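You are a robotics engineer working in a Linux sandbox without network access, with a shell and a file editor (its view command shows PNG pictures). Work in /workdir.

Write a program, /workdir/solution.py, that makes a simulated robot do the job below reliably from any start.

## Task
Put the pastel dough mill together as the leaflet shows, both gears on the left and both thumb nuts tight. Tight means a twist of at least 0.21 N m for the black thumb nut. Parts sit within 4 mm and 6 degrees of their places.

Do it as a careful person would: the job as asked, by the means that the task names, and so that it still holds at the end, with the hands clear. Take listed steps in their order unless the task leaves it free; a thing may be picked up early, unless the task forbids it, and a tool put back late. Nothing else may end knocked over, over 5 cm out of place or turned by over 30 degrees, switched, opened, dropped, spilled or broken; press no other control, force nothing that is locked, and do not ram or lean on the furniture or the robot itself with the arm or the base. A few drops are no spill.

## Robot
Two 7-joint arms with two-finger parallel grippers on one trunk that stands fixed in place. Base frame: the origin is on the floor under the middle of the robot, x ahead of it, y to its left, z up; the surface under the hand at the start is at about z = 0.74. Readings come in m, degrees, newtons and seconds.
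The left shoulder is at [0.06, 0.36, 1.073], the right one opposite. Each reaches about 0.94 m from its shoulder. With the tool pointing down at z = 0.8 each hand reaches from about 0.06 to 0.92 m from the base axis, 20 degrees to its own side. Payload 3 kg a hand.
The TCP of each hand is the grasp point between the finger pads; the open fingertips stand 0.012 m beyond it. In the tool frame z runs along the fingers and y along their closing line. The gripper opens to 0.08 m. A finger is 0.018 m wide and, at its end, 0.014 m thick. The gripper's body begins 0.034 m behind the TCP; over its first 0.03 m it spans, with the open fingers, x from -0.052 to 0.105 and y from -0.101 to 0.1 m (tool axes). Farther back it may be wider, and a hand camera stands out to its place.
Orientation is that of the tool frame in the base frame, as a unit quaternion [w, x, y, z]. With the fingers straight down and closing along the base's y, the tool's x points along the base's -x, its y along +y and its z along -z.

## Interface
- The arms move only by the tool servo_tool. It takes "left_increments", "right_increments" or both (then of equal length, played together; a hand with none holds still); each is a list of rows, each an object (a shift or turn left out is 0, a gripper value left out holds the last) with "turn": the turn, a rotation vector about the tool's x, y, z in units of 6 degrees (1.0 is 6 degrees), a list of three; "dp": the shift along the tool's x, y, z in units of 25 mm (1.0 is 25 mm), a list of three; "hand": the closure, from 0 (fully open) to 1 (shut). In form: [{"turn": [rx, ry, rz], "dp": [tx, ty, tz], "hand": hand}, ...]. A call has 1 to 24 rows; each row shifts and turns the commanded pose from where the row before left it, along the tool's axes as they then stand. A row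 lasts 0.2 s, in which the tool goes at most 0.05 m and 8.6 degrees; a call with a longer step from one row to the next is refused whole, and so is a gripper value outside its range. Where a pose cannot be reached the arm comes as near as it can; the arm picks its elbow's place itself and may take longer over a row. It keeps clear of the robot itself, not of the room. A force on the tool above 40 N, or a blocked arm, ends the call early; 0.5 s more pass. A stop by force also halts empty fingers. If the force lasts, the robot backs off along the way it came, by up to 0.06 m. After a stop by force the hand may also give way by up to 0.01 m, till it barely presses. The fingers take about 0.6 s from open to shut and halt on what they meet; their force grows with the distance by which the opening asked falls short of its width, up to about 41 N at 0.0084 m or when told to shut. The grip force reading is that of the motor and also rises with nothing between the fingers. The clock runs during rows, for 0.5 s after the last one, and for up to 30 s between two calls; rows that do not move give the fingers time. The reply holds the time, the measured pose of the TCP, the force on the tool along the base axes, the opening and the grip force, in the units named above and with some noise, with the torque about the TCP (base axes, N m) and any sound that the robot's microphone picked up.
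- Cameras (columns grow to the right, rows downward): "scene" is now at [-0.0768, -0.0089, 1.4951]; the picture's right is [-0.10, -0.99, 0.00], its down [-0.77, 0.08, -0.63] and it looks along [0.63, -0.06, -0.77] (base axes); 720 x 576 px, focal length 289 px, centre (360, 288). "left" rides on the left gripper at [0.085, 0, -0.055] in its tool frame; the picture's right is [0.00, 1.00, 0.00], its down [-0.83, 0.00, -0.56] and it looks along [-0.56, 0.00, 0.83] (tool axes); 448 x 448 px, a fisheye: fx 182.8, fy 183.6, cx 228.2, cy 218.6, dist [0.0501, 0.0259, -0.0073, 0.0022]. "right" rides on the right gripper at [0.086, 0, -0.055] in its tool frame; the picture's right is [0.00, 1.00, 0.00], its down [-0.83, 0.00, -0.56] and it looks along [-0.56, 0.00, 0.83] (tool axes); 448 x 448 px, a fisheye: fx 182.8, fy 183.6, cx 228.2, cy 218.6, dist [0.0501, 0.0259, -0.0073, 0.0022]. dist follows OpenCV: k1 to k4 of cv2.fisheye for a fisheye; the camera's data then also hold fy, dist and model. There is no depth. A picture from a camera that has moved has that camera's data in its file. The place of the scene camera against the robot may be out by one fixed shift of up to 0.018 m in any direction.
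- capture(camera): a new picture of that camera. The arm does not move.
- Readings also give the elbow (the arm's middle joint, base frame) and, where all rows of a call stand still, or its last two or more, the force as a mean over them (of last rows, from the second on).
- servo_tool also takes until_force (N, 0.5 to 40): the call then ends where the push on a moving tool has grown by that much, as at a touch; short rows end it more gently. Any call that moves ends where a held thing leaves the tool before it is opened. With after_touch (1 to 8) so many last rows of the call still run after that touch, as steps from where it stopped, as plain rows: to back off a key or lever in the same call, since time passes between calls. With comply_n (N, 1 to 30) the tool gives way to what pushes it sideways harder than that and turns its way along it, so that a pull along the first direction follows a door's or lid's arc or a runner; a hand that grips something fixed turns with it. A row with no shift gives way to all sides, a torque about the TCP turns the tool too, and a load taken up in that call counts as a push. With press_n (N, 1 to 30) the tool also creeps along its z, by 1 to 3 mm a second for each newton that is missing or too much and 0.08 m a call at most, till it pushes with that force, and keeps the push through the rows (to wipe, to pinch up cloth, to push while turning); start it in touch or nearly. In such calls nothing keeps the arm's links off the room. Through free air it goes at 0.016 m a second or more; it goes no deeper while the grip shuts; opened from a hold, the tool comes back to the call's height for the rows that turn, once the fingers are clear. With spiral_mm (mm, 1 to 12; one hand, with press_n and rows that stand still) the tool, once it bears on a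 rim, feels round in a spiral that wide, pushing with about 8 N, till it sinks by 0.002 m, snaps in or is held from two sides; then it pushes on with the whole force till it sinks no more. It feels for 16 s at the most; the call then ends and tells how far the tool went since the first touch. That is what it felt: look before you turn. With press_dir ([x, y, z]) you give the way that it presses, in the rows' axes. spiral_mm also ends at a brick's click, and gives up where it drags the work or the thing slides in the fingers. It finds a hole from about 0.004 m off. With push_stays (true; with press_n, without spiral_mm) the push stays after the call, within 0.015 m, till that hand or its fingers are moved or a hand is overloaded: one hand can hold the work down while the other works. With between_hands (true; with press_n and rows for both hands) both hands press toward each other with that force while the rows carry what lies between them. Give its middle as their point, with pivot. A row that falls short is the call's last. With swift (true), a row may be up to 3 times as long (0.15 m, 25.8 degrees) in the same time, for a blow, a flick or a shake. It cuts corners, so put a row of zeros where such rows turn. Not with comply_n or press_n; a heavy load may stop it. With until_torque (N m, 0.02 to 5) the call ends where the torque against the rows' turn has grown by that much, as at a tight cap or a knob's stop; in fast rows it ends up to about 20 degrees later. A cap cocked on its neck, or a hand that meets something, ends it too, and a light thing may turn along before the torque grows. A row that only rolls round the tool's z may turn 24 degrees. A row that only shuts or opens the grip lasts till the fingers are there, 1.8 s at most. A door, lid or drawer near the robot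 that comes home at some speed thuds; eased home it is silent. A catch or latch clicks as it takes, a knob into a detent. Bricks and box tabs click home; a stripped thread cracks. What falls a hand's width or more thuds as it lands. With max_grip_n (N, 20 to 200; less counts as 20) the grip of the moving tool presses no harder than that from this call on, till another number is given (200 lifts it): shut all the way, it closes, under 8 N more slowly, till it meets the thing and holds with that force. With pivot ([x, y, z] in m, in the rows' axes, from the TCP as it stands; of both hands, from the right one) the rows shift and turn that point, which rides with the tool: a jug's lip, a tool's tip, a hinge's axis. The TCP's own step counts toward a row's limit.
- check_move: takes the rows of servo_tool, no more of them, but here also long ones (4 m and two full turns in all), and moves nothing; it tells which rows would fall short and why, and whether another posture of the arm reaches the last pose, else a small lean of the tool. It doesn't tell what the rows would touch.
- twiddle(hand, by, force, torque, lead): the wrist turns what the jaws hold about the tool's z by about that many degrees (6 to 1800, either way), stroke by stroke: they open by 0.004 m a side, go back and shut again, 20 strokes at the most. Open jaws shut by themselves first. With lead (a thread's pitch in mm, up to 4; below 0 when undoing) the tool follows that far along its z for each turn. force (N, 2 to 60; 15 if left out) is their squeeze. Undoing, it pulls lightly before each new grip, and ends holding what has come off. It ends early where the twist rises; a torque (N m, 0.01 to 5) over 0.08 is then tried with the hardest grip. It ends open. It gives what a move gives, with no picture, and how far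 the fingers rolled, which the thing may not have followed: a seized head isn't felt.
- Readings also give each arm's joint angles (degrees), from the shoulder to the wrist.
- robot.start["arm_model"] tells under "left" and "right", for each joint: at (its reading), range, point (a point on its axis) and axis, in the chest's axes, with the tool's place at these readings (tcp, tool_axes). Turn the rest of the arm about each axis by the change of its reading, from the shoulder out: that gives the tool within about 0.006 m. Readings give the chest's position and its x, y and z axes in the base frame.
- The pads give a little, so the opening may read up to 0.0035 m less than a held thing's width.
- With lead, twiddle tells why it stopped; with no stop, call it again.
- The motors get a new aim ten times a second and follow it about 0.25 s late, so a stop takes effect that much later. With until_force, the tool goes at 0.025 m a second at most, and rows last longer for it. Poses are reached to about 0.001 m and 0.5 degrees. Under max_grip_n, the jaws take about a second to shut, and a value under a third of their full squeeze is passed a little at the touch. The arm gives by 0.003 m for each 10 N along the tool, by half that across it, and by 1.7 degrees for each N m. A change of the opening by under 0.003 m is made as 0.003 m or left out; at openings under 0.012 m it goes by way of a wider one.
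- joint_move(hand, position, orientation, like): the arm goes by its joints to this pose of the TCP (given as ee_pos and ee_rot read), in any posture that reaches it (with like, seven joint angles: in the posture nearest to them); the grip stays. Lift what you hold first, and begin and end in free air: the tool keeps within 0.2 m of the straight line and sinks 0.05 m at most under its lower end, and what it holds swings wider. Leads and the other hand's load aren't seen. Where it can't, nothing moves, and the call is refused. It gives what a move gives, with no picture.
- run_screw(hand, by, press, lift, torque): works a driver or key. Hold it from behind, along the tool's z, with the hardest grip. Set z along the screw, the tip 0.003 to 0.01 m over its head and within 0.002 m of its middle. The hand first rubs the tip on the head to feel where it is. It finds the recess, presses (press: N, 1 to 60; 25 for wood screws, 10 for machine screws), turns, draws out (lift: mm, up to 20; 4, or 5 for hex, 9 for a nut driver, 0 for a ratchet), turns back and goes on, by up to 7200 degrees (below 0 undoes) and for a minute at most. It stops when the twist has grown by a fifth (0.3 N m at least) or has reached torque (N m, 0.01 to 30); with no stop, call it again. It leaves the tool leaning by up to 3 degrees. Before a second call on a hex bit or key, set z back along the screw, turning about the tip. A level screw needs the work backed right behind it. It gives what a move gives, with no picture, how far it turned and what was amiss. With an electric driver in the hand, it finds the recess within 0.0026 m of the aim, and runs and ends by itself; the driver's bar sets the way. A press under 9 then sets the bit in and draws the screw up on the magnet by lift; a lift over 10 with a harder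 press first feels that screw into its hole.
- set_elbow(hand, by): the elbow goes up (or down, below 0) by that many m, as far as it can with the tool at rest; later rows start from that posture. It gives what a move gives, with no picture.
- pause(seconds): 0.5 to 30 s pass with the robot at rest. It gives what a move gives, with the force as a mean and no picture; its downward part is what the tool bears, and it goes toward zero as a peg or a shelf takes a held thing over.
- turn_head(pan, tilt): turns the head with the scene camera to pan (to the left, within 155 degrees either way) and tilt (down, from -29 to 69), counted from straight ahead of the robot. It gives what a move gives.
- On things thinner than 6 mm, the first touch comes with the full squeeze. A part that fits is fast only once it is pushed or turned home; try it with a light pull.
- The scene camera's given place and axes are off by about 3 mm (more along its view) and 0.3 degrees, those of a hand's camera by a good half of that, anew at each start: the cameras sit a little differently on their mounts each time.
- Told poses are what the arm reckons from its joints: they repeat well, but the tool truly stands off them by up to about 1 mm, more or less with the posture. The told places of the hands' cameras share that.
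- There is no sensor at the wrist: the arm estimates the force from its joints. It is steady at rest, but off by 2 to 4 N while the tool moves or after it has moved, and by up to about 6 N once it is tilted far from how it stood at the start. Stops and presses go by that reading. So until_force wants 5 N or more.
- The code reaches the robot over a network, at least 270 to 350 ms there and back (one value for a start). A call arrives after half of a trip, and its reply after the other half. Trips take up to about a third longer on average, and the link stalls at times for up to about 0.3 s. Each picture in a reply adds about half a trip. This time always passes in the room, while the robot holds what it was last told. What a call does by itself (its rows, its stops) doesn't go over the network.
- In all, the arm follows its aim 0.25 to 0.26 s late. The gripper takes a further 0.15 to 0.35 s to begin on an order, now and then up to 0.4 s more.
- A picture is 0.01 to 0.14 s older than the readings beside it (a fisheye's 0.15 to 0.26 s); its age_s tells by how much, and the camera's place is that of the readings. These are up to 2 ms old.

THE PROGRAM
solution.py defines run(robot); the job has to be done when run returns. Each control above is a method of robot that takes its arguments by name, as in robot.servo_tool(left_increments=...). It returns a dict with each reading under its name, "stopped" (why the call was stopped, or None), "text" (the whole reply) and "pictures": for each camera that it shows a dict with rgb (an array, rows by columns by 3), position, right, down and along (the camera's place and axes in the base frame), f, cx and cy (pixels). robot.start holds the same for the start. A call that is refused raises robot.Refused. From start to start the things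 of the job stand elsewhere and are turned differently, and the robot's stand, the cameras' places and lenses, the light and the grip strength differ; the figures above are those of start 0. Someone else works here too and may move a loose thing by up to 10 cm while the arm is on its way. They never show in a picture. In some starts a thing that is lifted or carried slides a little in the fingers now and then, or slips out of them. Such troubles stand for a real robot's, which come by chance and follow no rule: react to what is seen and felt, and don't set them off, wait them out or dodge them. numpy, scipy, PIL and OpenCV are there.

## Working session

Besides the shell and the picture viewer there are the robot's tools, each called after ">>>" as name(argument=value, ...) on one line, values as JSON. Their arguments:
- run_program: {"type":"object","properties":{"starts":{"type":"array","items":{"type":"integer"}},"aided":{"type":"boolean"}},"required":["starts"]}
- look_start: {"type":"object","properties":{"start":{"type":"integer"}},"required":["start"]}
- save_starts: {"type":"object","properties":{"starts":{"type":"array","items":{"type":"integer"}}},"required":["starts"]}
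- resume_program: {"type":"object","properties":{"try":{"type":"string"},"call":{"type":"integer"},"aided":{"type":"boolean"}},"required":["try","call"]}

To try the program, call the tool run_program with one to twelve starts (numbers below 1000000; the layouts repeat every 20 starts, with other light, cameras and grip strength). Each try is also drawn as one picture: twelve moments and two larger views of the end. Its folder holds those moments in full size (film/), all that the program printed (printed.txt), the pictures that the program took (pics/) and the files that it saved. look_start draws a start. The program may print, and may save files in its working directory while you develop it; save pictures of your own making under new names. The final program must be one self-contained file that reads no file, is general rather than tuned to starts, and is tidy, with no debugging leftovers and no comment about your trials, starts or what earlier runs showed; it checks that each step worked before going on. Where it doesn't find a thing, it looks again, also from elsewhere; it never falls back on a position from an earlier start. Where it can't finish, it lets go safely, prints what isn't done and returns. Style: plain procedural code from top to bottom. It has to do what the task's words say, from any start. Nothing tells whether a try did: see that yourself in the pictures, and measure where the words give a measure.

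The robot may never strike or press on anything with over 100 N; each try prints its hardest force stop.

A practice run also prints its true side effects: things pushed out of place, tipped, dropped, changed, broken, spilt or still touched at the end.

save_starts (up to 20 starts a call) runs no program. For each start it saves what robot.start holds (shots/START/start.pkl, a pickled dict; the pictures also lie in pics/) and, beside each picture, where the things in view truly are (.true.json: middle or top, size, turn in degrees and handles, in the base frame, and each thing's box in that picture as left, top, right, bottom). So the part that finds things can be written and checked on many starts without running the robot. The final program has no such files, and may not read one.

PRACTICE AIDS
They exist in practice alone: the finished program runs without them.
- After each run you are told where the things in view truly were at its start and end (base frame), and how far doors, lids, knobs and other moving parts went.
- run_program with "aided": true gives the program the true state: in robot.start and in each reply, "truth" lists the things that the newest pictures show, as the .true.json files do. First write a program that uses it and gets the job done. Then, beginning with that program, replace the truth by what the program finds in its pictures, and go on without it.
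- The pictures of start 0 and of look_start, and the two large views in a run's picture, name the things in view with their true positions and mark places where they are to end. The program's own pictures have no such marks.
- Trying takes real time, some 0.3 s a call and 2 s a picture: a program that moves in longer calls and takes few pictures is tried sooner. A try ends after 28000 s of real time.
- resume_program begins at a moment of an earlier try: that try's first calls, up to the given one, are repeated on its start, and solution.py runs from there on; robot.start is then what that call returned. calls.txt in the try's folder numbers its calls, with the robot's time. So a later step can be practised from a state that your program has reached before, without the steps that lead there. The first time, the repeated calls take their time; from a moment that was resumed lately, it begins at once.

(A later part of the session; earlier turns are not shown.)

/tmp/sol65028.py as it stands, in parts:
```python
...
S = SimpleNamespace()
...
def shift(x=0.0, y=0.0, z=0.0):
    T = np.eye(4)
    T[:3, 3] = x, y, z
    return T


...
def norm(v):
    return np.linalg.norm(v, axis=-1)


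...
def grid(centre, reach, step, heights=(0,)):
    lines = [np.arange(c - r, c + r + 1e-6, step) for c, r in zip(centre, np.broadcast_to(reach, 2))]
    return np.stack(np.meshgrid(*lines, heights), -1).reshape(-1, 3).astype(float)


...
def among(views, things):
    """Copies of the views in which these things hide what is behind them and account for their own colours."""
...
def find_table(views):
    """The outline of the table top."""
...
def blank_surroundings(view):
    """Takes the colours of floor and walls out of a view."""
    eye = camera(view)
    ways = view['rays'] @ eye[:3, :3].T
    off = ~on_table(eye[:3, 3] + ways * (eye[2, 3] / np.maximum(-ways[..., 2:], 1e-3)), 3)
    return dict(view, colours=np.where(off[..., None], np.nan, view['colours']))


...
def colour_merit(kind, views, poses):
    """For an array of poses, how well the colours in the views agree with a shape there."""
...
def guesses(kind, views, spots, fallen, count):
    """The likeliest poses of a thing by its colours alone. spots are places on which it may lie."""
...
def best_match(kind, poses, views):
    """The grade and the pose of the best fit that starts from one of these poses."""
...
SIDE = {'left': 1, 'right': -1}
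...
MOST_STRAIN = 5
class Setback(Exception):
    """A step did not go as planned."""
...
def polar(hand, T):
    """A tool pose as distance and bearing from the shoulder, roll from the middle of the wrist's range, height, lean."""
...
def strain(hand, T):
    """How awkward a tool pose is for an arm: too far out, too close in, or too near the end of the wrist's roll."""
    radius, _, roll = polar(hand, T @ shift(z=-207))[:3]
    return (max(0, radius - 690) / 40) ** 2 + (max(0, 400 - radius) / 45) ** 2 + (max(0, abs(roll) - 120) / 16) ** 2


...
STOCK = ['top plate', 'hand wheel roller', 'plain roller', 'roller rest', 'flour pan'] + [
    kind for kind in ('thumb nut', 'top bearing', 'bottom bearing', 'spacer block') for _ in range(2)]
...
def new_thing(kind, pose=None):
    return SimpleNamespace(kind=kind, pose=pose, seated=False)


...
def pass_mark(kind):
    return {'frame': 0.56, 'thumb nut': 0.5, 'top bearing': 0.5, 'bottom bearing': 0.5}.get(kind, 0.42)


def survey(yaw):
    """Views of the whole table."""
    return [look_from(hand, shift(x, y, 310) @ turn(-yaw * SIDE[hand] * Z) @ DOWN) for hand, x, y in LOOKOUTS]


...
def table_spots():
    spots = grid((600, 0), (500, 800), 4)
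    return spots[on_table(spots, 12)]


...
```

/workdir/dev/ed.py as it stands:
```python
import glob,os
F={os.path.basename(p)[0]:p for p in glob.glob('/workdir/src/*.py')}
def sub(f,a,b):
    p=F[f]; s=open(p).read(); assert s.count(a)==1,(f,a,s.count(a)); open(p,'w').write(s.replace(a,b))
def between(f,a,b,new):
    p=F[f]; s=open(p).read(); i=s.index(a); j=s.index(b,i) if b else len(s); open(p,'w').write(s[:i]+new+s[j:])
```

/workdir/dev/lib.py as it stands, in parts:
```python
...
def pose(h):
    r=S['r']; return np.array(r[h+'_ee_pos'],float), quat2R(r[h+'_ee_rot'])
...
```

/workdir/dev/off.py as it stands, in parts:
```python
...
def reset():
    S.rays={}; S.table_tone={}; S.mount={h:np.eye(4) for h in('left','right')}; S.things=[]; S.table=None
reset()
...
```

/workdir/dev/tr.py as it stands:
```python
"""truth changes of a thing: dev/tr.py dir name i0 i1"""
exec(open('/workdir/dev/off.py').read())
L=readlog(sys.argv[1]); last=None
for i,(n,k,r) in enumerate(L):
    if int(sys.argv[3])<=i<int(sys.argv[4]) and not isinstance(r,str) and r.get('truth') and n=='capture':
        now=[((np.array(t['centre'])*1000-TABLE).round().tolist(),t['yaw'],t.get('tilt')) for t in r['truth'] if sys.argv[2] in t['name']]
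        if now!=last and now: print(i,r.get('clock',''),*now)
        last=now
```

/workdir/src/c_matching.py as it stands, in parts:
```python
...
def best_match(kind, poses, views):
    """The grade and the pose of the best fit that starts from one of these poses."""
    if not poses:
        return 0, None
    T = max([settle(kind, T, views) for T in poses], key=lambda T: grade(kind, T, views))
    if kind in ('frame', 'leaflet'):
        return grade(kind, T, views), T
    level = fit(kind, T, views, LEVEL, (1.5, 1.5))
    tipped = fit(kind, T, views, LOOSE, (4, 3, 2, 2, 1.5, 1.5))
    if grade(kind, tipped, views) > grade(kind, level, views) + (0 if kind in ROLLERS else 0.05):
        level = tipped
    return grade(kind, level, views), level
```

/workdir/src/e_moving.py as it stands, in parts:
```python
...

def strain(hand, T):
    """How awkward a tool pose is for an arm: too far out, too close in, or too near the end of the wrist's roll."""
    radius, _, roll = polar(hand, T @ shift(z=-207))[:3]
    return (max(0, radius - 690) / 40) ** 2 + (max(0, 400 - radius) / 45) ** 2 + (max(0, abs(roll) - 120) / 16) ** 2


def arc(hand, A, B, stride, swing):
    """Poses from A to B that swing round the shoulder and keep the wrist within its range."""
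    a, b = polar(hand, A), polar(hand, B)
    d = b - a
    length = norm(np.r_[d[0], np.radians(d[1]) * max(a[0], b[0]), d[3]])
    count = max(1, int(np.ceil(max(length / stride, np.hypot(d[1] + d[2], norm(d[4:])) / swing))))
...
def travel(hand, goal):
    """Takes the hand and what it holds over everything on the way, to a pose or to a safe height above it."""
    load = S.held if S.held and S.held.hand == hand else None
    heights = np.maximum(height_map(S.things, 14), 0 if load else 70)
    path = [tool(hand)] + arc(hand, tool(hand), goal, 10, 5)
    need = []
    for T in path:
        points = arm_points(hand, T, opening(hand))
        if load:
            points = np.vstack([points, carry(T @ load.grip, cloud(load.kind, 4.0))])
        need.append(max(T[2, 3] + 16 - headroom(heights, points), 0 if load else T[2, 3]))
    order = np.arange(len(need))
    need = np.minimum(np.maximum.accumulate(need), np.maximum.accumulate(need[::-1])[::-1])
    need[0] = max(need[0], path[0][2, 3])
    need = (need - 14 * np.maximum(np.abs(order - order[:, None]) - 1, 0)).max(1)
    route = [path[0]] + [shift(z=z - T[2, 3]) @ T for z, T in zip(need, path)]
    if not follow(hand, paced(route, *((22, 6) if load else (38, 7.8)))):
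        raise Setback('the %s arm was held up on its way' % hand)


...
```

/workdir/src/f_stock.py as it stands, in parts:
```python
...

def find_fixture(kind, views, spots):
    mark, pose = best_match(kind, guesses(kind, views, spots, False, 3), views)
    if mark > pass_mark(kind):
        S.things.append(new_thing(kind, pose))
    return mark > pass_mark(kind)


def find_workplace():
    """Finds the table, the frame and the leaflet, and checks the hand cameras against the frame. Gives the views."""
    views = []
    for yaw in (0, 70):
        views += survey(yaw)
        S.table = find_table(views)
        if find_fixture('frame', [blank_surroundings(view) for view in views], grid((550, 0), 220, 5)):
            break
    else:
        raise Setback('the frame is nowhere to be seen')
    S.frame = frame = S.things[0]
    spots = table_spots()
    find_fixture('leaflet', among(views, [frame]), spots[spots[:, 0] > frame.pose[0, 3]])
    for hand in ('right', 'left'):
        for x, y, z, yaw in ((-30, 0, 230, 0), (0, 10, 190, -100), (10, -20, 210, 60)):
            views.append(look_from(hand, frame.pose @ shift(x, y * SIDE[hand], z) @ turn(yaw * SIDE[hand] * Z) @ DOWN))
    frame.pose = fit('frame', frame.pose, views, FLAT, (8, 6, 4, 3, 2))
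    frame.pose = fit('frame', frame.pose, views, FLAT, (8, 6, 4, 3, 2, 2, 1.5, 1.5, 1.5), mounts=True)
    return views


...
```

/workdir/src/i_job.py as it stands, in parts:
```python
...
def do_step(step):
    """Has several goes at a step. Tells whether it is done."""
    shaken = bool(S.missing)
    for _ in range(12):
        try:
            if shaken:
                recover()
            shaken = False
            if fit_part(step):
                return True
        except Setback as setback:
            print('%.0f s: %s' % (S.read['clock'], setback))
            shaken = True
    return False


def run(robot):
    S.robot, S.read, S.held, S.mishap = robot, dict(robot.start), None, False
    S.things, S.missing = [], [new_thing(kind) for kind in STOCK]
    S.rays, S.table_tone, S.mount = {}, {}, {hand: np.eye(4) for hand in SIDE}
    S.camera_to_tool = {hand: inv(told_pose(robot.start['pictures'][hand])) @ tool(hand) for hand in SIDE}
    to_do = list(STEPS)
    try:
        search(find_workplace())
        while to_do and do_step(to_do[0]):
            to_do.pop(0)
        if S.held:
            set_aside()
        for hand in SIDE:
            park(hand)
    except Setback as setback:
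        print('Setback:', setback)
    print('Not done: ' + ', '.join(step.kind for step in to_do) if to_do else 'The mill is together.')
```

```bash
cd /workdir && python3 - <<'E'
exec(open('/workdir/dev/ed.py').read())
between('f',"def find_fixture","    for hand in ('right', 'left'):",'''def find_leaflet(views):
    """Gives how well the best guess for the leaflet behind the frame agrees with the views, and that guess."""
    views, spots = among(views, [S.frame]), table_spots()
    poses = guesses('leaflet', views, spots[spots[:, 0] > S.frame.pose[0, 3]], False, 3)
    return max([(0, None)] + [(colour_merit('leaflet', views, T), T) for T in poses], key=lambda guess: guess[0])


def find_workplace():
    """Finds the table, the frame and the leaflet, and checks the hand cameras against the frame. Gives the views."""
    views, frame = [], S.frame
    for yaw in (0, 70):
        views += survey(yaw)
        S.table = find_table(views)
        near = [blank_surroundings(view) for view in views]
        mark, frame.pose = best_match('frame', guesses('frame', near, grid((550, 0), 220, 5), False, 3), near)
        merit, leaflet = find_leaflet(views) if mark > pass_mark('frame') else (0, None)
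        if merit > 0.8:
            break
    if mark <= pass_mark('frame'):
        raise Setback('the frame is nowhere to be seen')
    S.things = [frame] + [new_thing('leaflet', leaflet)] * bool(merit > 0.5)
''')
sub('c',"    if kind in ('frame', 'leaflet'):\n        return grade","    if kind == 'frame':\n        return grade")
sub('i',"    S.things, S.missing = [], [new_thing(kind) for kind in STOCK]\n","    S.frame, S.things, S.missing, S.barred = new_thing('frame'), [], [new_thing(kind) for kind in STOCK], []\n")
between('e',"def strain","def arc",'''def strain(hand, T):
    """How awkward a tool pose is for an arm: too far out, too close in, too far across the body, too near the end
    of the wrist's roll, or like one on the way to which the arm was held up."""
    radius, bearing, roll = polar(hand, T @ shift(z=-207))[:3]
    excess = np.array([(radius - 690) / 40, (400 - radius) / 45, (-bearing * SIDE[hand] - 55) / 10, (abs(roll) - 120) / 16])
    barred = any(arm == hand and norm(B[:2, 3] - T[:2, 3]) < 90 and np.trace(B[:3, :3].T @ T[:3, :3]) > 2.5
                 for arm, B in S.barred)
    return np.sum(np.maximum(excess, 0) ** 2) + MOST_STRAIN * barred


''')
sub('e',"        raise Setback('the %s arm was held up on its way' % hand)","        S.barred.append((hand, goal))\n        raise Setback('the %s arm was held up on its way' % hand)")
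sub('i',"    shaken = bool(S.missing)\n","    shaken, S.barred = bool(S.missing), []\n")
E
sed -i 's/S.things=\[\]; S.table=None/S.things=[]; S.table=None; S.barred=[]/' dev/off.py
python3 dev/r3.py runs/013_start25 340 500 | tail -24;  python3 dev/tr.py runs/013_start25 'spacer' 150 215; python3 dev/r3.py runs/013_start38 200 345 | tail -24; 
```

```text
156 slide spacer block [-0.   0.4  0.2 -0.  -0.   0. ]
170 plan spacer block right cost 3.3 lean 16 grasp [ 0.  0. 37.] direct [342.5 373.2  -0.2] yaw -110.0 up [ 0. -0.  1.]
184 slide spacer block [ 0.5  0.   1.9  0.6 -0.   2.1]
190   stop right miss [0.4 0.2 7.8] [-1.1, -1.6, -0.4] at [ -1.2 -74.3 167.7]
195   stop right miss [0.1 0.1 7.8] [-1.2, 0.1, 1.2] at [ -1.6 -74.3 167.9]
200   stop right miss [-0.1 -0.1  7.5] [-0.3, -1.2, 0.4] at [ -0.6 -74.6 167.6]
205   stop right miss [0.3 0.1 7.7] [-0.3, -0.2, 0.2] at [ -2.4 -74.3 167.8]
210   stop right miss [0.4 0.6 7.6] [0.1, -1.0, 0.9] at [ -1.  -72.8 167.8]
215   stop right miss [ 0.3 -1.2  5.5] [0.1, -1.0, 0.1] at [ -1.  -76.6 165.7]
220   stop right miss [0.2 0.3 7.4] [-1.0, -0.5, 0.8] at [  1.3 -74.1 167.6]
225   stop right miss [ 0.4 -0.7  7.6] [-1.1, -1.0, 0.8] at [ -3.6 -74.9 167.7]
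230   stop right miss [ 0.  -0.   7.4] [-1.5, -1.3, 0.9] at [ -0.4 -73.2 167.5]
235   stop right miss [ 0.6 -0.9  5.2] [-1.0, -0.3, 1.9] at [ -2.1 -76.5 165.4]
240   stop right miss [1.  0.1 7.4] [-0.8, -0.6, 0.2] at [  0.8 -75.5 167.6]
245   stop right miss [ 0.  -0.   7.4] [-1.1, -0.8, -0.6] at [ -2.5 -73.4 167.7]
250   stop right miss [0.4 0.4 7.5] [0.1, -0.4, 0.3] at [  2.6 -74.3 167.7]
255   stop right miss [0.3 0.2 7.4] [-0.3, -0.6, 0.6] at [ -4.8 -74.3 167.5]
487 s: the spacer block does not go into its seat
end
153  ([342.0, 372.0, 21.0], -20.0, 0) ([367.0, 185.0, 21.0], -80.0, 1)
156  ([342.0, 372.0, 21.0], -20.0, 0) ([509.0, 125.0, 179.0], 92.0, 1)
159  ([342.0, 372.0, 21.0], -20.0, 0) ([508.0, 125.0, 157.0], 91.0, 1)
167  ([342.0, 372.0, 21.0], -20.0, 0) ([508.0, 125.0, 83.0], 90.0, 0)
181  ([342.0, 372.0, 21.0], -21.0, 0) ([508.0, 125.0, 83.0], 90.0, 0)
184  ([508.0, -24.0, 179.0], 92.0, 2) ([508.0, 125.0, 83.0], 90.0, 0)
187  ([509.0, -23.0, 157.0], 94.0, 2) ([508.0, 125.0, 83.0], 90.0, 0)
197  ([508.0, -23.0, 157.0], 94.0, 2) ([508.0, 125.0, 83.0], 90.0, 0)
202  ([509.0, -23.0, 158.0], 94.0, 2) ([508.0, 125.0, 83.0], 90.0, 0)
207  ([507.0, -24.0, 158.0], 94.0, 2) ([508.0, 125.0, 83.0], 90.0, 0)
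212  ([509.0, -22.0, 158.0], 94.0, 2) ([508.0, 125.0, 83.0], 90.0, 0)
88 plan bottom bearing right cost 0.4 lean 0 grasp [ 0.  0. 19.] direct [ 603.4 -110.9    0.4] yaw -146.9 up [-0.  0.  1.]
108   stop right miss [0.7 0.2 6.4] [-0.3, 1.4, -0.7] at [ -1.1 -72.8 147.3]
110 slide bottom bearing [ 0.   0.2 -0.4  0.   0.  -0.2]
113   stop right miss [0.2 0.4 6.9] [1.2, 0.7, -0.7] at [ -1.7 -72.4 147.4]
118   stop right miss [0.7 0.3 6.9] [0.6, 2.9, -0.1] at [ -0.1 -72.6 147.4]
123   stop right miss [0.5 0.2 6.7] [0.4, -0.1, -0.6] at [ -2.6 -72.7 147.2]
128   stop right miss [0.3 0.2 6.7] [-1.6, 1.8, 0.0] at [ -1.7 -71.7 147.3]
134   stop right miss [ 1.8 -1.1 12.2] [4.9, 0.7, -3.4] at [ -0.1 -75.  132.6]
139   stop right miss [ 0.2 -0.2  6.9] [0.3, -0.3, -1.3] at [  0.7 -73.1 147.2]
144   stop right miss [ 0.  -0.2  6.4] [1.0, 1.1, 0.1] at [ -4.3 -73.1 147. ]
149   stop right miss [0.3 0.7 6.5] [-0.1, 0.2, -0.5] at [ -0.3 -71.  147.2]
154   stop right miss [ 2.3 -0.8  4. ] [4.1, 1.0, -0.8] at [ -0.8 -74.9 144.7]
159   stop right miss [0.1 0.7 6.5] [-1.0, 0.3, 0.4] at [ -0.7 -73.3 147.2]
164   stop right miss [-0.3  0.6  6.7] [0.8, 1.0, 1.1] at [ -3.5 -71.1 147.3]
169   stop right miss [0.5 0.3 6.8] [1.2, 0.4, -2.2] at [  2.3 -72.6 147.4]
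174   stop right miss [ 0.6 -0.3  6.7] [0.9, 1.4, 0.3] at [ -4.9 -73.1 147.1]
335 s: the bottom bearing does not go into its seat
end
```

```bash
cd /workdir && ls -la src dev runs | head -100 && cat build.sh && cat src/a_*.py src/b_*.py
```

```text
dev:
total 236
drwxr-xr-x  2 agent agent  4096 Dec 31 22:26 .
drwxr-xr-x 11 agent agent  4096 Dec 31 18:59 ..
-rw-r--r--  1 agent agent   729 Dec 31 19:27 calls.py
-rw-r--r--  1 agent agent  2568 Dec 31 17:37 cam.py
-rw-r--r--  1 agent agent   766 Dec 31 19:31 collect.py
-rw-r--r--  1 agent agent   734 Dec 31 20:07 cs.py
-rw-r--r--  1 agent agent   339 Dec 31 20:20 ed.py
-rw-r--r--  1 agent agent   530 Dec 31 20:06 f1.py
-rw-r--r--  1 agent agent   767 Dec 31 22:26 f2.py
-rw-r--r--  1 agent agent  6485 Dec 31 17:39 fit.py
-rw-r--r--  1 agent agent   704 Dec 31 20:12 lay.py
-rw-r--r--  1 agent agent 58170 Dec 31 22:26 layouts.pkl
-rw-r--r--  1 agent agent   838 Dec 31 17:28 layouts.py
-rw-r--r--  1 agent agent  2331 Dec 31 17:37 lib.py
-rw-r--r--  1 agent agent   871 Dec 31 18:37 log.py
-rw-r--r--  1 agent agent  2014 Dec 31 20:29 mc.py
-rw-r--r--  1 agent agent  3863 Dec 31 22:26 off.py
-rw-r--r--  1 agent agent   754 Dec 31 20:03 p1.py
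-rw-r--r--  1 agent agent   428 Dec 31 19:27 r1.py
-rw-r--r--  1 agent agent   738 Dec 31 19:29 r2.py
-rw-r--r--  1 agent agent  1533 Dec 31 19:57 r3.py
-rw-r--r--  1 agent agent  1482 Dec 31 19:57 replay.py
-rw-r--r--  1 agent agent   664 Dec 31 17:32 show.py
-rw-r--r--  1 agent agent  1470 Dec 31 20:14 sl.py
-rw-r--r--  1 agent agent  1079 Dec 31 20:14 sl2.py
-rw-r--r--  1 agent agent   440 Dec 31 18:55 t.py
-rw-r--r--  1 agent agent  1915 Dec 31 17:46 t1.py
-rw-r--r--  1 agent agent  3309 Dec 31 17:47 t2.py
-rw-r--r--  1 agent agent   794 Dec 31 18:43 t3.py
-rw-r--r--  1 agent agent   730 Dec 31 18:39 t4.py
-rw-r--r--  1 agent agent  1841 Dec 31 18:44 t5.py
-rw-r--r--  1 agent agent  1142 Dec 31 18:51 t6.py
-rw-r--r--  1 agent agent  1917 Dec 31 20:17 t7.py
-rw-r--r--  1 agent agent   943 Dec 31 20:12 t8.py
-rw-r--r--  1 agent agent  1395 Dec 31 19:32 t9.py
-rw-r--r--  1 agent agent   488 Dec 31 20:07 tr.py
-rw-r--r--  1 agent agent   452 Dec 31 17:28 x1.py
-rw-r--r--  1 agent agent  1761 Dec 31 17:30 x2.py
-rw-r--r--  1 agent agent   968 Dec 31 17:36 x3.py
-rw-r--r--  1 agent agent  2820 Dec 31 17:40 x4.py
-rw-r--r--  1 agent agent   958 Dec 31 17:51 x5.py
-rw-r--r--  1 agent agent  3813 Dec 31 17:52 x6.py
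-rw-r--r--  1 agent agent  1763 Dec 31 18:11 x7.py
-rw-r--r--  1 agent agent  1029 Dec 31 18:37 y1.py

runs:
total 196
drwxr-xr-x 49 agent agent 4096 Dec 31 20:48 .
drwxr-xr-x 11 agent agent 4096 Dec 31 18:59 ..
drwxr-xr-x  3 agent agent 4096 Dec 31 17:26 002_start1
drwxr-xr-x  4 agent agent 4096 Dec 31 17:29 003_start0
drwxr-xr-x  4 agent agent 4096 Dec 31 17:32 004_start0
drwxr-xr-x  4 agent agent 4096 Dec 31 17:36 005_start0
drwxr-xr-x  4 agent agent 4096 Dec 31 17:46 006_start0
drwxr-xr-x  4 agent agent 4096 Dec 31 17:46 006_start7
drwxr-xr-x  4 agent agent 4096 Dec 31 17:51 007_start0
drwxr-xr-x  4 agent agent 4096 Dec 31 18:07 008_start0
drwxr-xr-x  4 agent agent 4096 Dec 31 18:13 009_start0
drwxr-xr-x  4 agent agent 4096 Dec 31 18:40 010_start20
drwxr-xr-x  4 agent agent 4096 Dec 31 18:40 010_start21
drwxr-xr-x  4 agent agent 4096 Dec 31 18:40 010_start22
drwxr-xr-x  4 agent agent 4096 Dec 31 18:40 010_start23
drwxr-xr-x  4 agent agent 4096 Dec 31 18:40 010_start24
drwxr-xr-x  4 agent agent 4096 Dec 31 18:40 010_start25
drwxr-xr-x  4 agent agent 4096 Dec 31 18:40 010_start26
drwxr-xr-x  4 agent agent 4096 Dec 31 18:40 010_start27
drwxr-xr-x  4 agent agent 4096 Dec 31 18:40 010_start28
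drwxr-xr-x  4 agent agent 4096 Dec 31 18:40 010_start29
drwxr-xr-x  4 agent agent 4096 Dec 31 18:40 010_start30
drwxr-xr-x  4 agent agent 4096 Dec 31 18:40 010_start31
drwxr-xr-x  4 agent agent 4096 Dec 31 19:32 011_start22
drwxr-xr-x  4 agent agent 4096 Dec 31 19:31 011_start24
drwxr-xr-x  4 agent agent 4096 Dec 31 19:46 012_start20
drwxr-xr-x  4 agent agent 4096 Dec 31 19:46 012_start21
drwxr-xr-x  4 agent agent 4096 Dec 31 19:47 012_start23
drwxr-xr-x  4 agent agent 4096 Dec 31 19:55 012_start25
drwxr-xr-x  4 agent agent 4096 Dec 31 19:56 012_start26
drwxr-xr-x  4 agent agent 4096 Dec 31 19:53 012_start27
drwxr-xr-x  4 agent agent 4096 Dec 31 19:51 012_start32
drwxr-xr-x  4 agent agent 4096 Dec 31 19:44 012_start33
drwxr-xr-x  4 agent agent 4096 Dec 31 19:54 012_start34
drwxr-xr-x  4 agent agent 4096 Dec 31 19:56 012_start35
drwxr-xr-x  4 agent agent 4096 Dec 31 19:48 012_start36
drwxr-xr-x  4 agent agent 4096 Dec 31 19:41 012_start37
drwxr-xr-x  4 agent agent 4096 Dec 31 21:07 013_start20
drwxr-xr-x  4 agent agent 4096 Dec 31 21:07 013_start21
drwxr-xr-x  4 agent agent 4096 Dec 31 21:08 013_start23
drwxr-xr-x  4 agent agent 4096 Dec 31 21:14 013_start25
drwxr-xr-x  4 agent agent 4096 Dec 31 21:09 013_start28
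drwxr-xr-x  4 agent agent 4096 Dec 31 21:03 013_start32
drwxr-xr-x  4 agent agent 4096 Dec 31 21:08 013_start33
drwxr-xr-x  4 agent agent 4096 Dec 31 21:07 013_start35
drwxr-xr-x  4 agent agent 4096 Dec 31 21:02 013_start36
drwxr-xr-x  4 agent agent 4096 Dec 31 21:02 013_start37
drwxr-xr-x  4 agent agent 4096 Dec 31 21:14 013_start38
drwxr-xr-x  4 agent agent 4096 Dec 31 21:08 013_start39

src:
#!/bin/bash
# build.sh [extra files...]  -> solution.py
cd /workdir; cat src/*.py "$@" > solution.py; python3 -m py_compile solution.py && wc -l solution.py
"""Puts the pastel dough mill together in the order of its leaflet.

Lengths are in mm and angles in degrees. Poses are 4 x 4 matrices in the robot's base frame, with z counted
from the table top. Things are found by matching their shapes to the pictures of the two hand cameras.
"""
from functools import lru_cache
from itertools import product
from types import SimpleNamespace

import cv2
import numpy as np
from scipy.spatial.transform import Rotation

TABLE = np.array([0.0, 0.0, 740.0])
X, Y, Z = np.eye(3)
S = SimpleNamespace()


# ---------------------------------------------------------------- poses

def shift(x=0.0, y=0.0, z=0.0):
    T = np.eye(4)
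    T[:3, 3] = x, y, z
    return T


def turn(vector):
    """The turn about a vector by as many degrees as it is long."""
    T = np.eye(4)
    T[:3, :3] = cv2.Rodrigues(np.radians(np.array(vector, float)))[0]
    return T


def turn_of(T):
    return np.degrees(Rotation.from_matrix(T[:3, :3]).as_rotvec())


def inv(T):
    return np.linalg.inv(T)


def carry(T, points):
    return points @ T[:3, :3].T + T[:3, 3]


def norm(v):
    return np.linalg.norm(v, axis=-1)


def angle(a, b):
    return np.degrees(np.arccos(np.clip(a @ b / norm(a) / norm(b), -1, 1)))


DOWN = turn(180 * Y)


# ---------------------------------------------------------------- shapes

GREEN, RED, GOLD, BLACK, PALE, WOOD, STEEL, BARE, HOLE, SPACE = range(10)
SIGNS = list(product((-1, 1), repeat=2))


def box(colour, xs, ys, zs):
    """A solid is (colour, the axis about which it is round, its low corner, its high corner)."""
    spans = np.array([sorted(s) if np.ndim(s) else (-s, s) for s in (xs, ys, zs)], float)
    return colour, None, spans[:, 0], spans[:, 1]


def rod(colour, axis, span, radius, centre=(0, 0)):
    spans = [(c - radius, c + radius) for c in centre]
    spans.insert(axis, span)
    return (colour, axis) + box(colour, *spans)[2:]


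def block(colour, height, bridge):
    return ([box(colour, 6.5, 10.5, bridge)]
            + [box(colour, (6.5 * s, 12.5 * s), 10.5, (0, height)) for s in (-1, 1)]
            + [box(colour, (12.5 * s, 18 * s), (7.5 * t, 10.5 * t), (0, height)) for s, t in SIGNS])


def roller(end):
    return [rod(STEEL, 0, (-61, 61), 20), rod(STEEL, 0, (-90, end), 6), rod(BLACK, 0, (-99, -90), 20)]


SHAPES = {
    'frame': [box(GREEN, 62, 115, (0, 8)), box(GOLD, (-61, -57.5), 45, (8, 24))]
    + [box(GREEN, (13.5 * s, 31.5 * s), (68.5 * t, 81.5 * t), (8, 128)) for s, t in SIGNS]
    + [box(GREEN, 13.5, (68.5 * s, 81.5 * s), (8, 40)) for s in (-1, 1)]
    + [rod(STEEL, 2, (128, 144.5), 3.7, (-22 * s, 75 * s)) for s in (-1, 1)]
    + [rod(STEEL, 2, (8, 9), 3.6, (51.3 * s, 104.7 * t)) for s, t in SIGNS],
    'leaflet': [box(PALE, 210, (0, 298), (-1, 0))]
    + [box(SPACE, 212, (13 * k, 298 - 29 * k), (-25 * k - 25, -25 * k - 1)) for k in range(7)],
    'roller rest': [box(WOOD, (69 * s, 81 * s), 62, (0, 34)) for s in (-1, 1)]
    + [box(WOOD, 69, (32 * s, 48 * s), (0, 8)) for s in (-1, 1)]
    + [box(WOOD, (69 * s, 81 * s), (y * t, (y + 9) * t), (34, 43)) for s, t in SIGNS for y in (24, 47)],
    'plate rest': [box(WOOD, (34 * s, 46 * s), 40, (0, 14)) for s in (-1, 1)],
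    'flour pan': [box(PALE, 55, 28, (0, 1.5))]
    + [box(PALE, 55, (26.5 * s, 28 * s), (1.5, 22)) for s in (-1, 1)]
    + [box(PALE, (53.5 * s, 55 * s), 26.5, (1.5, 22)) for s in (-1, 1)],
    'bottom bearing': block(GOLD, 22, (0, 15.5)),
    'spacer block': block(PALE, 42, (6.5, 35.5)),
    'top bearing': block(RED, 22, (6.5, 22)) + [rod(RED, 2, (22, 43), 7)],
    'plain roller': roller(87),
    'hand wheel roller': roller(96) + [rod(RED, 0, (96, 103.5), 34.5), rod(SPACE, 0, (103.5, 134), 29)],
    'top plate': [box(GREEN, 92, 29, (0, 8))]
    + [rod(HOLE, 2, (0, 8), 8.7, (75 * s, 0)) for s in (-1, 1)]
    + [rod(HOLE, 2, (0, 8), 4.5, (75 * s, 22 * s)) for s in (-1, 1)],
    'thumb nut': [rod(BLACK, 2, (0, 12), 10.5), rod(BLACK, 2, (12, 25), 15.4), rod(HOLE, 2, (0, 25), 4)],
}
ROLLERS = ('plain roller', 'hand wheel roller')
PALM = [box(SPACE, 22, 101.5, (-70, -34)), box(SPACE, 32, 104, (-105, -70)), box(SPACE, (-52, -22), 16, (-80, -34))]
WRIST = [box(SPACE, (77, 108), 12, (-80, -60)), box(SPACE, (84, 103), 12, (-60, -50)),
         box(SPACE, (30, 77), 4, (-97, -71)), rod(SPACE, 2, (-130, -100), 46), rod(SPACE, 2, (-260, -130), 56)]
WRIST_JOINT = rod(SPACE, 1, (-100, 100), 55, (88, -207))


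def fingers(opening):
    steps = ((0, 14, 12, -6), (0, 20, -6, -16), (4, 27, -16, -34))
    return [box(SPACE, 9, ((opening / 2 + a) * s, (opening / 2 + b) * s), (z0, z1))
            for a, b, z0, z1 in steps for s in (-1, 1)]


def seen_solids(kind):
    return [s for s in SHAPES[kind] if s[0] < HOLE]


def inside(solids, points):
    found = np.zeros(len(points), bool)
    for _, axis, lo, hi in solids:
        u = (2 * points - lo - hi) / (hi - lo)
        found |= (np.abs(u).max(1) < 1) & (axis is None or (u * u).sum(1) - u[:, axis] ** 2 < 1)
    return found


def crossing(solid, start, way, slack=0.0):
    """At which multiples of way the lines from start enter and leave a solid."""
    _, axis, lo, hi = solid
    half = ((hi - lo) / 2 - slack).astype(way.dtype)
    start = (start - (lo + hi) / 2).astype(way.dtype)
    enter, leave = -np.inf, np.inf
    for k in range(3) if axis is None else (axis,):
        rate = 1 / (way[..., k] + 1e-9)
        middle, reach = -start[..., k] * rate, half[k] * np.abs(rate)
        enter, leave = np.maximum(enter, middle - reach), np.minimum(leave, middle + reach)
    if axis is not None:
        i, j = (axis + 1) % 3, (axis + 2) % 3
        square = way[..., i] ** 2 + way[..., j] ** 2 + 1e-12
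        middle = -(start[..., i] * way[..., i] + start[..., j] * way[..., j]) / square
        gap = middle ** 2 - (start[..., i] ** 2 + start[..., j] ** 2 - half[i] ** 2) / square
        reach = np.sign(gap) * np.sqrt(np.abs(gap))
        enter, leave = np.maximum(enter, middle - reach), np.minimum(leave, middle + reach)
    return enter, leave


def skin(solid, step):
    """Points all over the surface of a solid."""
    _, axis, lo, hi = solid
    lines = [np.linspace(-1, 1, int(np.ceil(size / step)) + 1) for size in hi - lo]
    u = np.vstack([np.stack(np.meshgrid(*[(-1, 1) if i == k else lines[i] for i in range(3)]), -1).reshape(-1, 3)
                   for k in range(3)])
    if axis is not None:
        across = np.arange(3) != axis
        u[:, across] /= np.maximum(norm(u[:, across]), 1)[:, None]
    return (lo + hi) / 2 + np.unique(u, axis=0) * (hi - lo) / 2


@lru_cache(None)
def cloud(kind, step):
    return np.vstack([skin(s, step * (3 if kind == 'leaflet' else 1)) for s in SHAPES[kind] if s[0] != HOLE])


@lru_cache(None)
def middle(kind):
    points = np.vstack([s[2:] for s in seen_solids(kind)])
    return (points.min(0) + points.max(0)) / 2


@lru_cache(None)
def extent(kind):
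    return norm(np.ptp(np.vstack([s[2:] for s in seen_solids(kind)]), axis=0))


@lru_cache(None)
def creases(kind):
    """Points 1 mm apart along the sharp edges of a shape, each with the direction of its edge."""
    found = []
    for colour, axis, lo, hi in SHAPES[kind]:
        for k in () if colour == SPACE else range(3) if axis is None else (axis,):
            way, a, b = np.roll(np.eye(3), -k, 0)
            centre, half = (lo + hi) / 2, (hi - lo) / 2
            if axis is None:
                for s, t in SIGNS:
                    points = centre + half * (s * a + t * b) + np.outer(np.arange(0.7 - half[k], half[k] - 0.5), way)
                    filled = sum(inside(seen_solids(kind), points + 0.15 * (i * a + j * b)) for i, j in SIGNS)
                    found += [np.r_[p, way] for p in points[filled % 2 == 1]]
            else:
                radius = half @ a
                for s, t in product((-1, 1), np.arange(0, 2 * np.pi, 1 / radius)):
                    out = np.cos(t) * a + np.sin(t) * b
                    point = centre + s * half * way + radius * out
                    if colour != HOLE or s > 0 or kind == 'thumb nut':
                        found.append(np.r_[point, np.cross(way, out)])
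    return np.array(found)


def outline(kind, eye, stride):
    """The edge points of a shape that an eye sees, with their directions, in the shape's own frame."""
    found = [creases(kind)[::stride]]
    for _, axis, lo, hi in seen_solids(kind):
        if axis is not None:
            way, a, b = np.roll(np.eye(3), -axis, 0)
            centre, half = (lo + hi) / 2, (hi - lo) / 2
            u, v = (eye - centre) @ a, (eye - centre) @ b
            along = np.outer(np.arange(0.7 - half[axis], half[axis] - 0.5, stride), way)
            for s in (-1, 1):
                t = np.arctan2(v, u) + s * np.arccos(min(1, half @ a / np.hypot(u, v)))
                points = centre + along + half @ a * (np.cos(t) * a + np.sin(t) * b)
                found.append(np.c_[points, np.tile(way, (len(points), 1))])
    found = np.vstack(found)
    clear = np.ones(len(found), bool)
    for solid in seen_solids(kind):
        enter, leave = crossing(solid, found[:, :3], eye - found[:, :3], 0.08)
        clear &= leave <= np.maximum(enter, 0)
    return found[clear, :3], found[clear, 3:]


# ---------------------------------------------------------------- pictures

FAR = 1e4


def grid(centre, reach, step, heights=(0,)):
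    lines = [np.arange(c - r, c + r + 1e-6, step) for c, r in zip(centre, np.broadcast_to(reach, 2))]
    return np.stack(np.meshgrid(*lines, heights), -1).reshape(-1, 3).astype(float)


def bend(lens, theta):
    return theta * np.polyval(np.r_[lens['dist'][::-1], 1].astype(theta.dtype), theta * theta)


def pixel_rays(lens):
    rows, cols = np.indices(lens['rgb'].shape[:2])
    x, y = (cols - lens['cx']) / lens['f'], (rows - lens['cy']) / lens['fy']
    radius = np.hypot(x, y) + 1e-9
    thetas = np.linspace(0, 1.6, 800)
    theta = np.interp(radius, bend(lens, thetas), thetas)
    return np.dstack([np.sin(theta) * x / radius, np.sin(theta) * y / radius, np.cos(theta)]).astype(np.float32)


def camera(view):
    return view['told'] @ S.mount[view['hand']]


def project(view, points):
    """The pixels of points and their distances from the camera."""
    lens = view['lens']
    q = carry(inv(camera(view)).astype(points.dtype), points)
    radius = np.hypot(q[..., 0], q[..., 1]) + 1e-6
    scale = bend(lens, np.minimum(np.arctan2(radius, q[..., 2]), 1.6)) / radius
    pixels = np.stack([lens['f'] * scale * q[..., 0] + lens['cx'], lens['fy'] * scale * q[..., 1] + lens['cy']], -1)
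    return pixels, np.hypot(radius, q[..., 2])


def lookup(image, pixels):
    cols = np.clip(pixels[..., 0] + 0.5, 0, image.shape[1] - 1).astype(np.int32)
    rows = np.clip(pixels[..., 1] + 0.5, 0, image.shape[0] - 1).astype(np.int32)
    return image[rows, cols]


def render(view, solids, T):
    """For each pixel the distance to the solids at pose T, and their colour there."""
    depth = np.full(view['rays'].shape[:2], FAR, np.float32)
    colours = np.full(depth.shape, -1, np.int8)
    eye = inv(T) @ camera(view)
    lattice = np.array(list(product(np.linspace(0, 1, 4), repeat=3)))
    for solid in solids:
        pixels = project(view, carry(T, solid[2] + lattice * (solid[3] - solid[2])))[0]
        pad = 2 + 0.05 * np.ptp(pixels, axis=0)
        (x0, y0), (x1, y1) = np.maximum([pixels.min(0) - pad, pixels.max(0) + pad], 0).astype(int)
        window = np.s_[y0:y1, x0:x1]
        enter, leave = crossing(solid, eye[:3, 3], view['rays'][window] @ eye[:3, :3].T.astype(np.float32))
        hit = (enter < leave) & (enter > 0) & (enter < depth[window])
        depth[window][hit], colours[window][hit] = enter[hit], solid[0]
    return depth, colours


def grow(image, pixels):
    return cv2.dilate(image, cv2.getStructuringElement(cv2.MORPH_ELLIPSE, (2 * pixels + 1,) * 2))


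def band(value, *corners):
    """Rises from 0 to 1 between the first two corners, and falls again between the last two."""
    return np.interp(value, corners, (0, 1, 1, 0)).astype(np.float32)


def colour_maps(view):
    """How much each pixel looks like each colour, judged against the table top as this camera sees it."""
    tone = np.log(cv2.GaussianBlur(view['rgb'], (0, 0), 0.5) + 6)
    if view['hand'] not in S.table_tone:
        pixels, distance = project(view, grid((550, 0), (170, 520), 10))
        S.table_tone[view['hand']] = np.median(lookup(tone, pixels)[distance < lookup(view['free'], pixels)], axis=0)
    tone -= S.table_tone[view['hand']]
    tone = np.dstack([tone.mean(2), tone[..., 0] - tone[..., 1], tone[..., 1] - tone[..., 2]])
    near_table = (tone[..., 0] > -0.6) & (np.abs(tone[..., 1]) < 0.06) & (np.abs(tone[..., 2]) < 0.065)
    sums = np.dstack([tone, np.ones_like(tone[..., 0])]) * (near_table & (view['free'] == FAR))[..., None]
    sums = cv2.resize(cv2.GaussianBlur(sums[::4, ::4], (0, 0), 6), tone.shape[1::-1])
    light, red, yellow = np.moveaxis(tone - sums[..., :3] / (sums[..., 3:] + 0.03), -1, 0)
    grey = band(red, -0.22, -0.12, 0.08, 0.18)
    bare = band(red, -0.08, -0.04, 0.04, 0.08) * band(yellow, -0.06, -0.03, 0.05, 0.1) * band(light, -0.7, -0.4, 0.2, 0.4)
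    return np.dstack([
        band(red, -9, -8, -0.26, -0.12),
        band(red, 0.3, 0.48, 8, 9),
        band(yellow, 0.25, 0.4, 8, 9) * band(red, -0.15, 0, 0.4, 0.55),
        band(light, -9, -8, -0.6, -0.3) * grey * band(yellow + 0.15 * light, -9, -8, -0.13, -0.07),
        band(yellow, -9, -8, -0.06, -0.02) * grey * band(light, -1.0, -0.6, 8, 9),
        band(red, 0.05, 0.12, 0.3, 0.42) * band(yellow, 0.03, 0.1, 0.36, 0.5),
        1 - bare,
        bare])


def told_pose(picture):
    T = shift(*(np.array(picture['position']) * 1000 - TABLE))
    T[:3, :3] = Rotation.from_matrix(np.c_[picture['right'], picture['down'], picture['along']]).as_matrix()
    return T


def make_view(hand, picture, opening):
    """A picture with its camera and its hand, with how far each pixel sees past the hand, and with its colours."""
    told = told_pose(picture)
    tool = told @ S.camera_to_tool[hand]
    if hand not in S.rays:
        S.rays[hand] = pixel_rays(picture)
    rgb = cv2.GaussianBlur(picture['rgb'].astype(np.float32), (0, 0), 0.5)
    view = dict(hand=hand, lens=picture, told=told, tool=tool, rays=S.rays[hand], rgb=rgb)
    depth = render(view, PALM + fingers(opening), tool)[0]
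    depth[view['rays'][..., 2] < 0.43] = depth[[0, -1]] = depth[:, [0, -1]] = 0
    view['free'] = -grow(-depth, 3)
    view['colours'] = colour_maps(view)
    return view


def among(views, things):
    """Copies of the views in which these things hide what is behind them and account for their own colours."""
    views = [dict(view, free=view['free'].copy(), colours=view['colours'].copy()) for view in views]
    for view, thing in product(views, things):
        depth, colours = render(view, seen_solids(thing.kind), thing.pose)
        view['free'] = np.minimum(view['free'], -grow(-depth, 1))
        for colour in np.unique(colours[depth < FAR]):
            view['colours'][grow((colours == colour).astype(np.uint8), 2) > 0, colour] = np.nan
        depth = np.minimum(depth, render(view, [s for s in SHAPES[thing.kind] if s[0] == SPACE], thing.pose)[0])
        rows, cols = np.nonzero(grow((depth < FAR).astype(np.uint8), 2))
        shiny = (PALE, BLACK) * (thing.kind in ('flour pan',) + ROLLERS)
        view['colours'][rows[:, None], cols[:, None], range(BARE) if thing.kind == 'leaflet' else (STEEL,) + shiny] = np.nan
    return views


def agreement(views, points, colours):
    """How well the views show these colours at these points; where they hardly show a point, a third."""
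    total = weight = 0
    for view in views:
        pixels, distance = project(view, points.astype(np.float32))
        cols, rows = np.moveaxis(np.clip(pixels + 0.5, 0, len(view['free']) - 1).astype(np.int32), -1, 0)
        value = view['colours'][rows, cols, colours]
        share = ((distance < view['free'][rows, cols] + 3) & (value >= 0)) / distance ** 2
        total, weight = total + share * np.nan_to_num(value), weight + share
    return (total + 1e-6 / 3) / (weight + 1e-6)


def find_table(views):
    """The outline of the table top."""
    spots = grid((600, 0), (500, 800), 5)
    bare = agreement(views, spots, BARE).reshape(321, 201) > 0.65
    bare = cv2.morphologyEx(bare.astype(np.uint8), cv2.MORPH_OPEN, np.ones((5, 5)))
    _, patches, sizes, _ = cv2.connectedComponentsWithStats(bare)
    large = (patches > 0) & (sizes[patches, cv2.CC_STAT_AREA] > 1500)
    return cv2.approxPolyDP(cv2.convexHull(spots[large.ravel(), :2].astype(np.float32)), 4, True)[:, 0]


def on_table(points, margin=0.0):
    sides = np.roll(S.table, -1, 0) - S.table
    inward = sides[:, ::-1] * (-1, 1) / norm(sides)[:, None]
    return (points[..., :2] @ inward.T - (S.table * inward).sum(1)).min(-1) > margin


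def blank_surroundings(view):
    """Takes the colours of floor and walls out of a view."""
    eye = camera(view)
    ways = view['rays'] @ eye[:3, :3].T
    off = ~on_table(eye[:3, 3] + ways * (eye[2, 3] / np.maximum(-ways[..., 2:], 1e-3)), 3)
    return dict(view, colours=np.where(off[..., None], np.nan, view['colours']))
```

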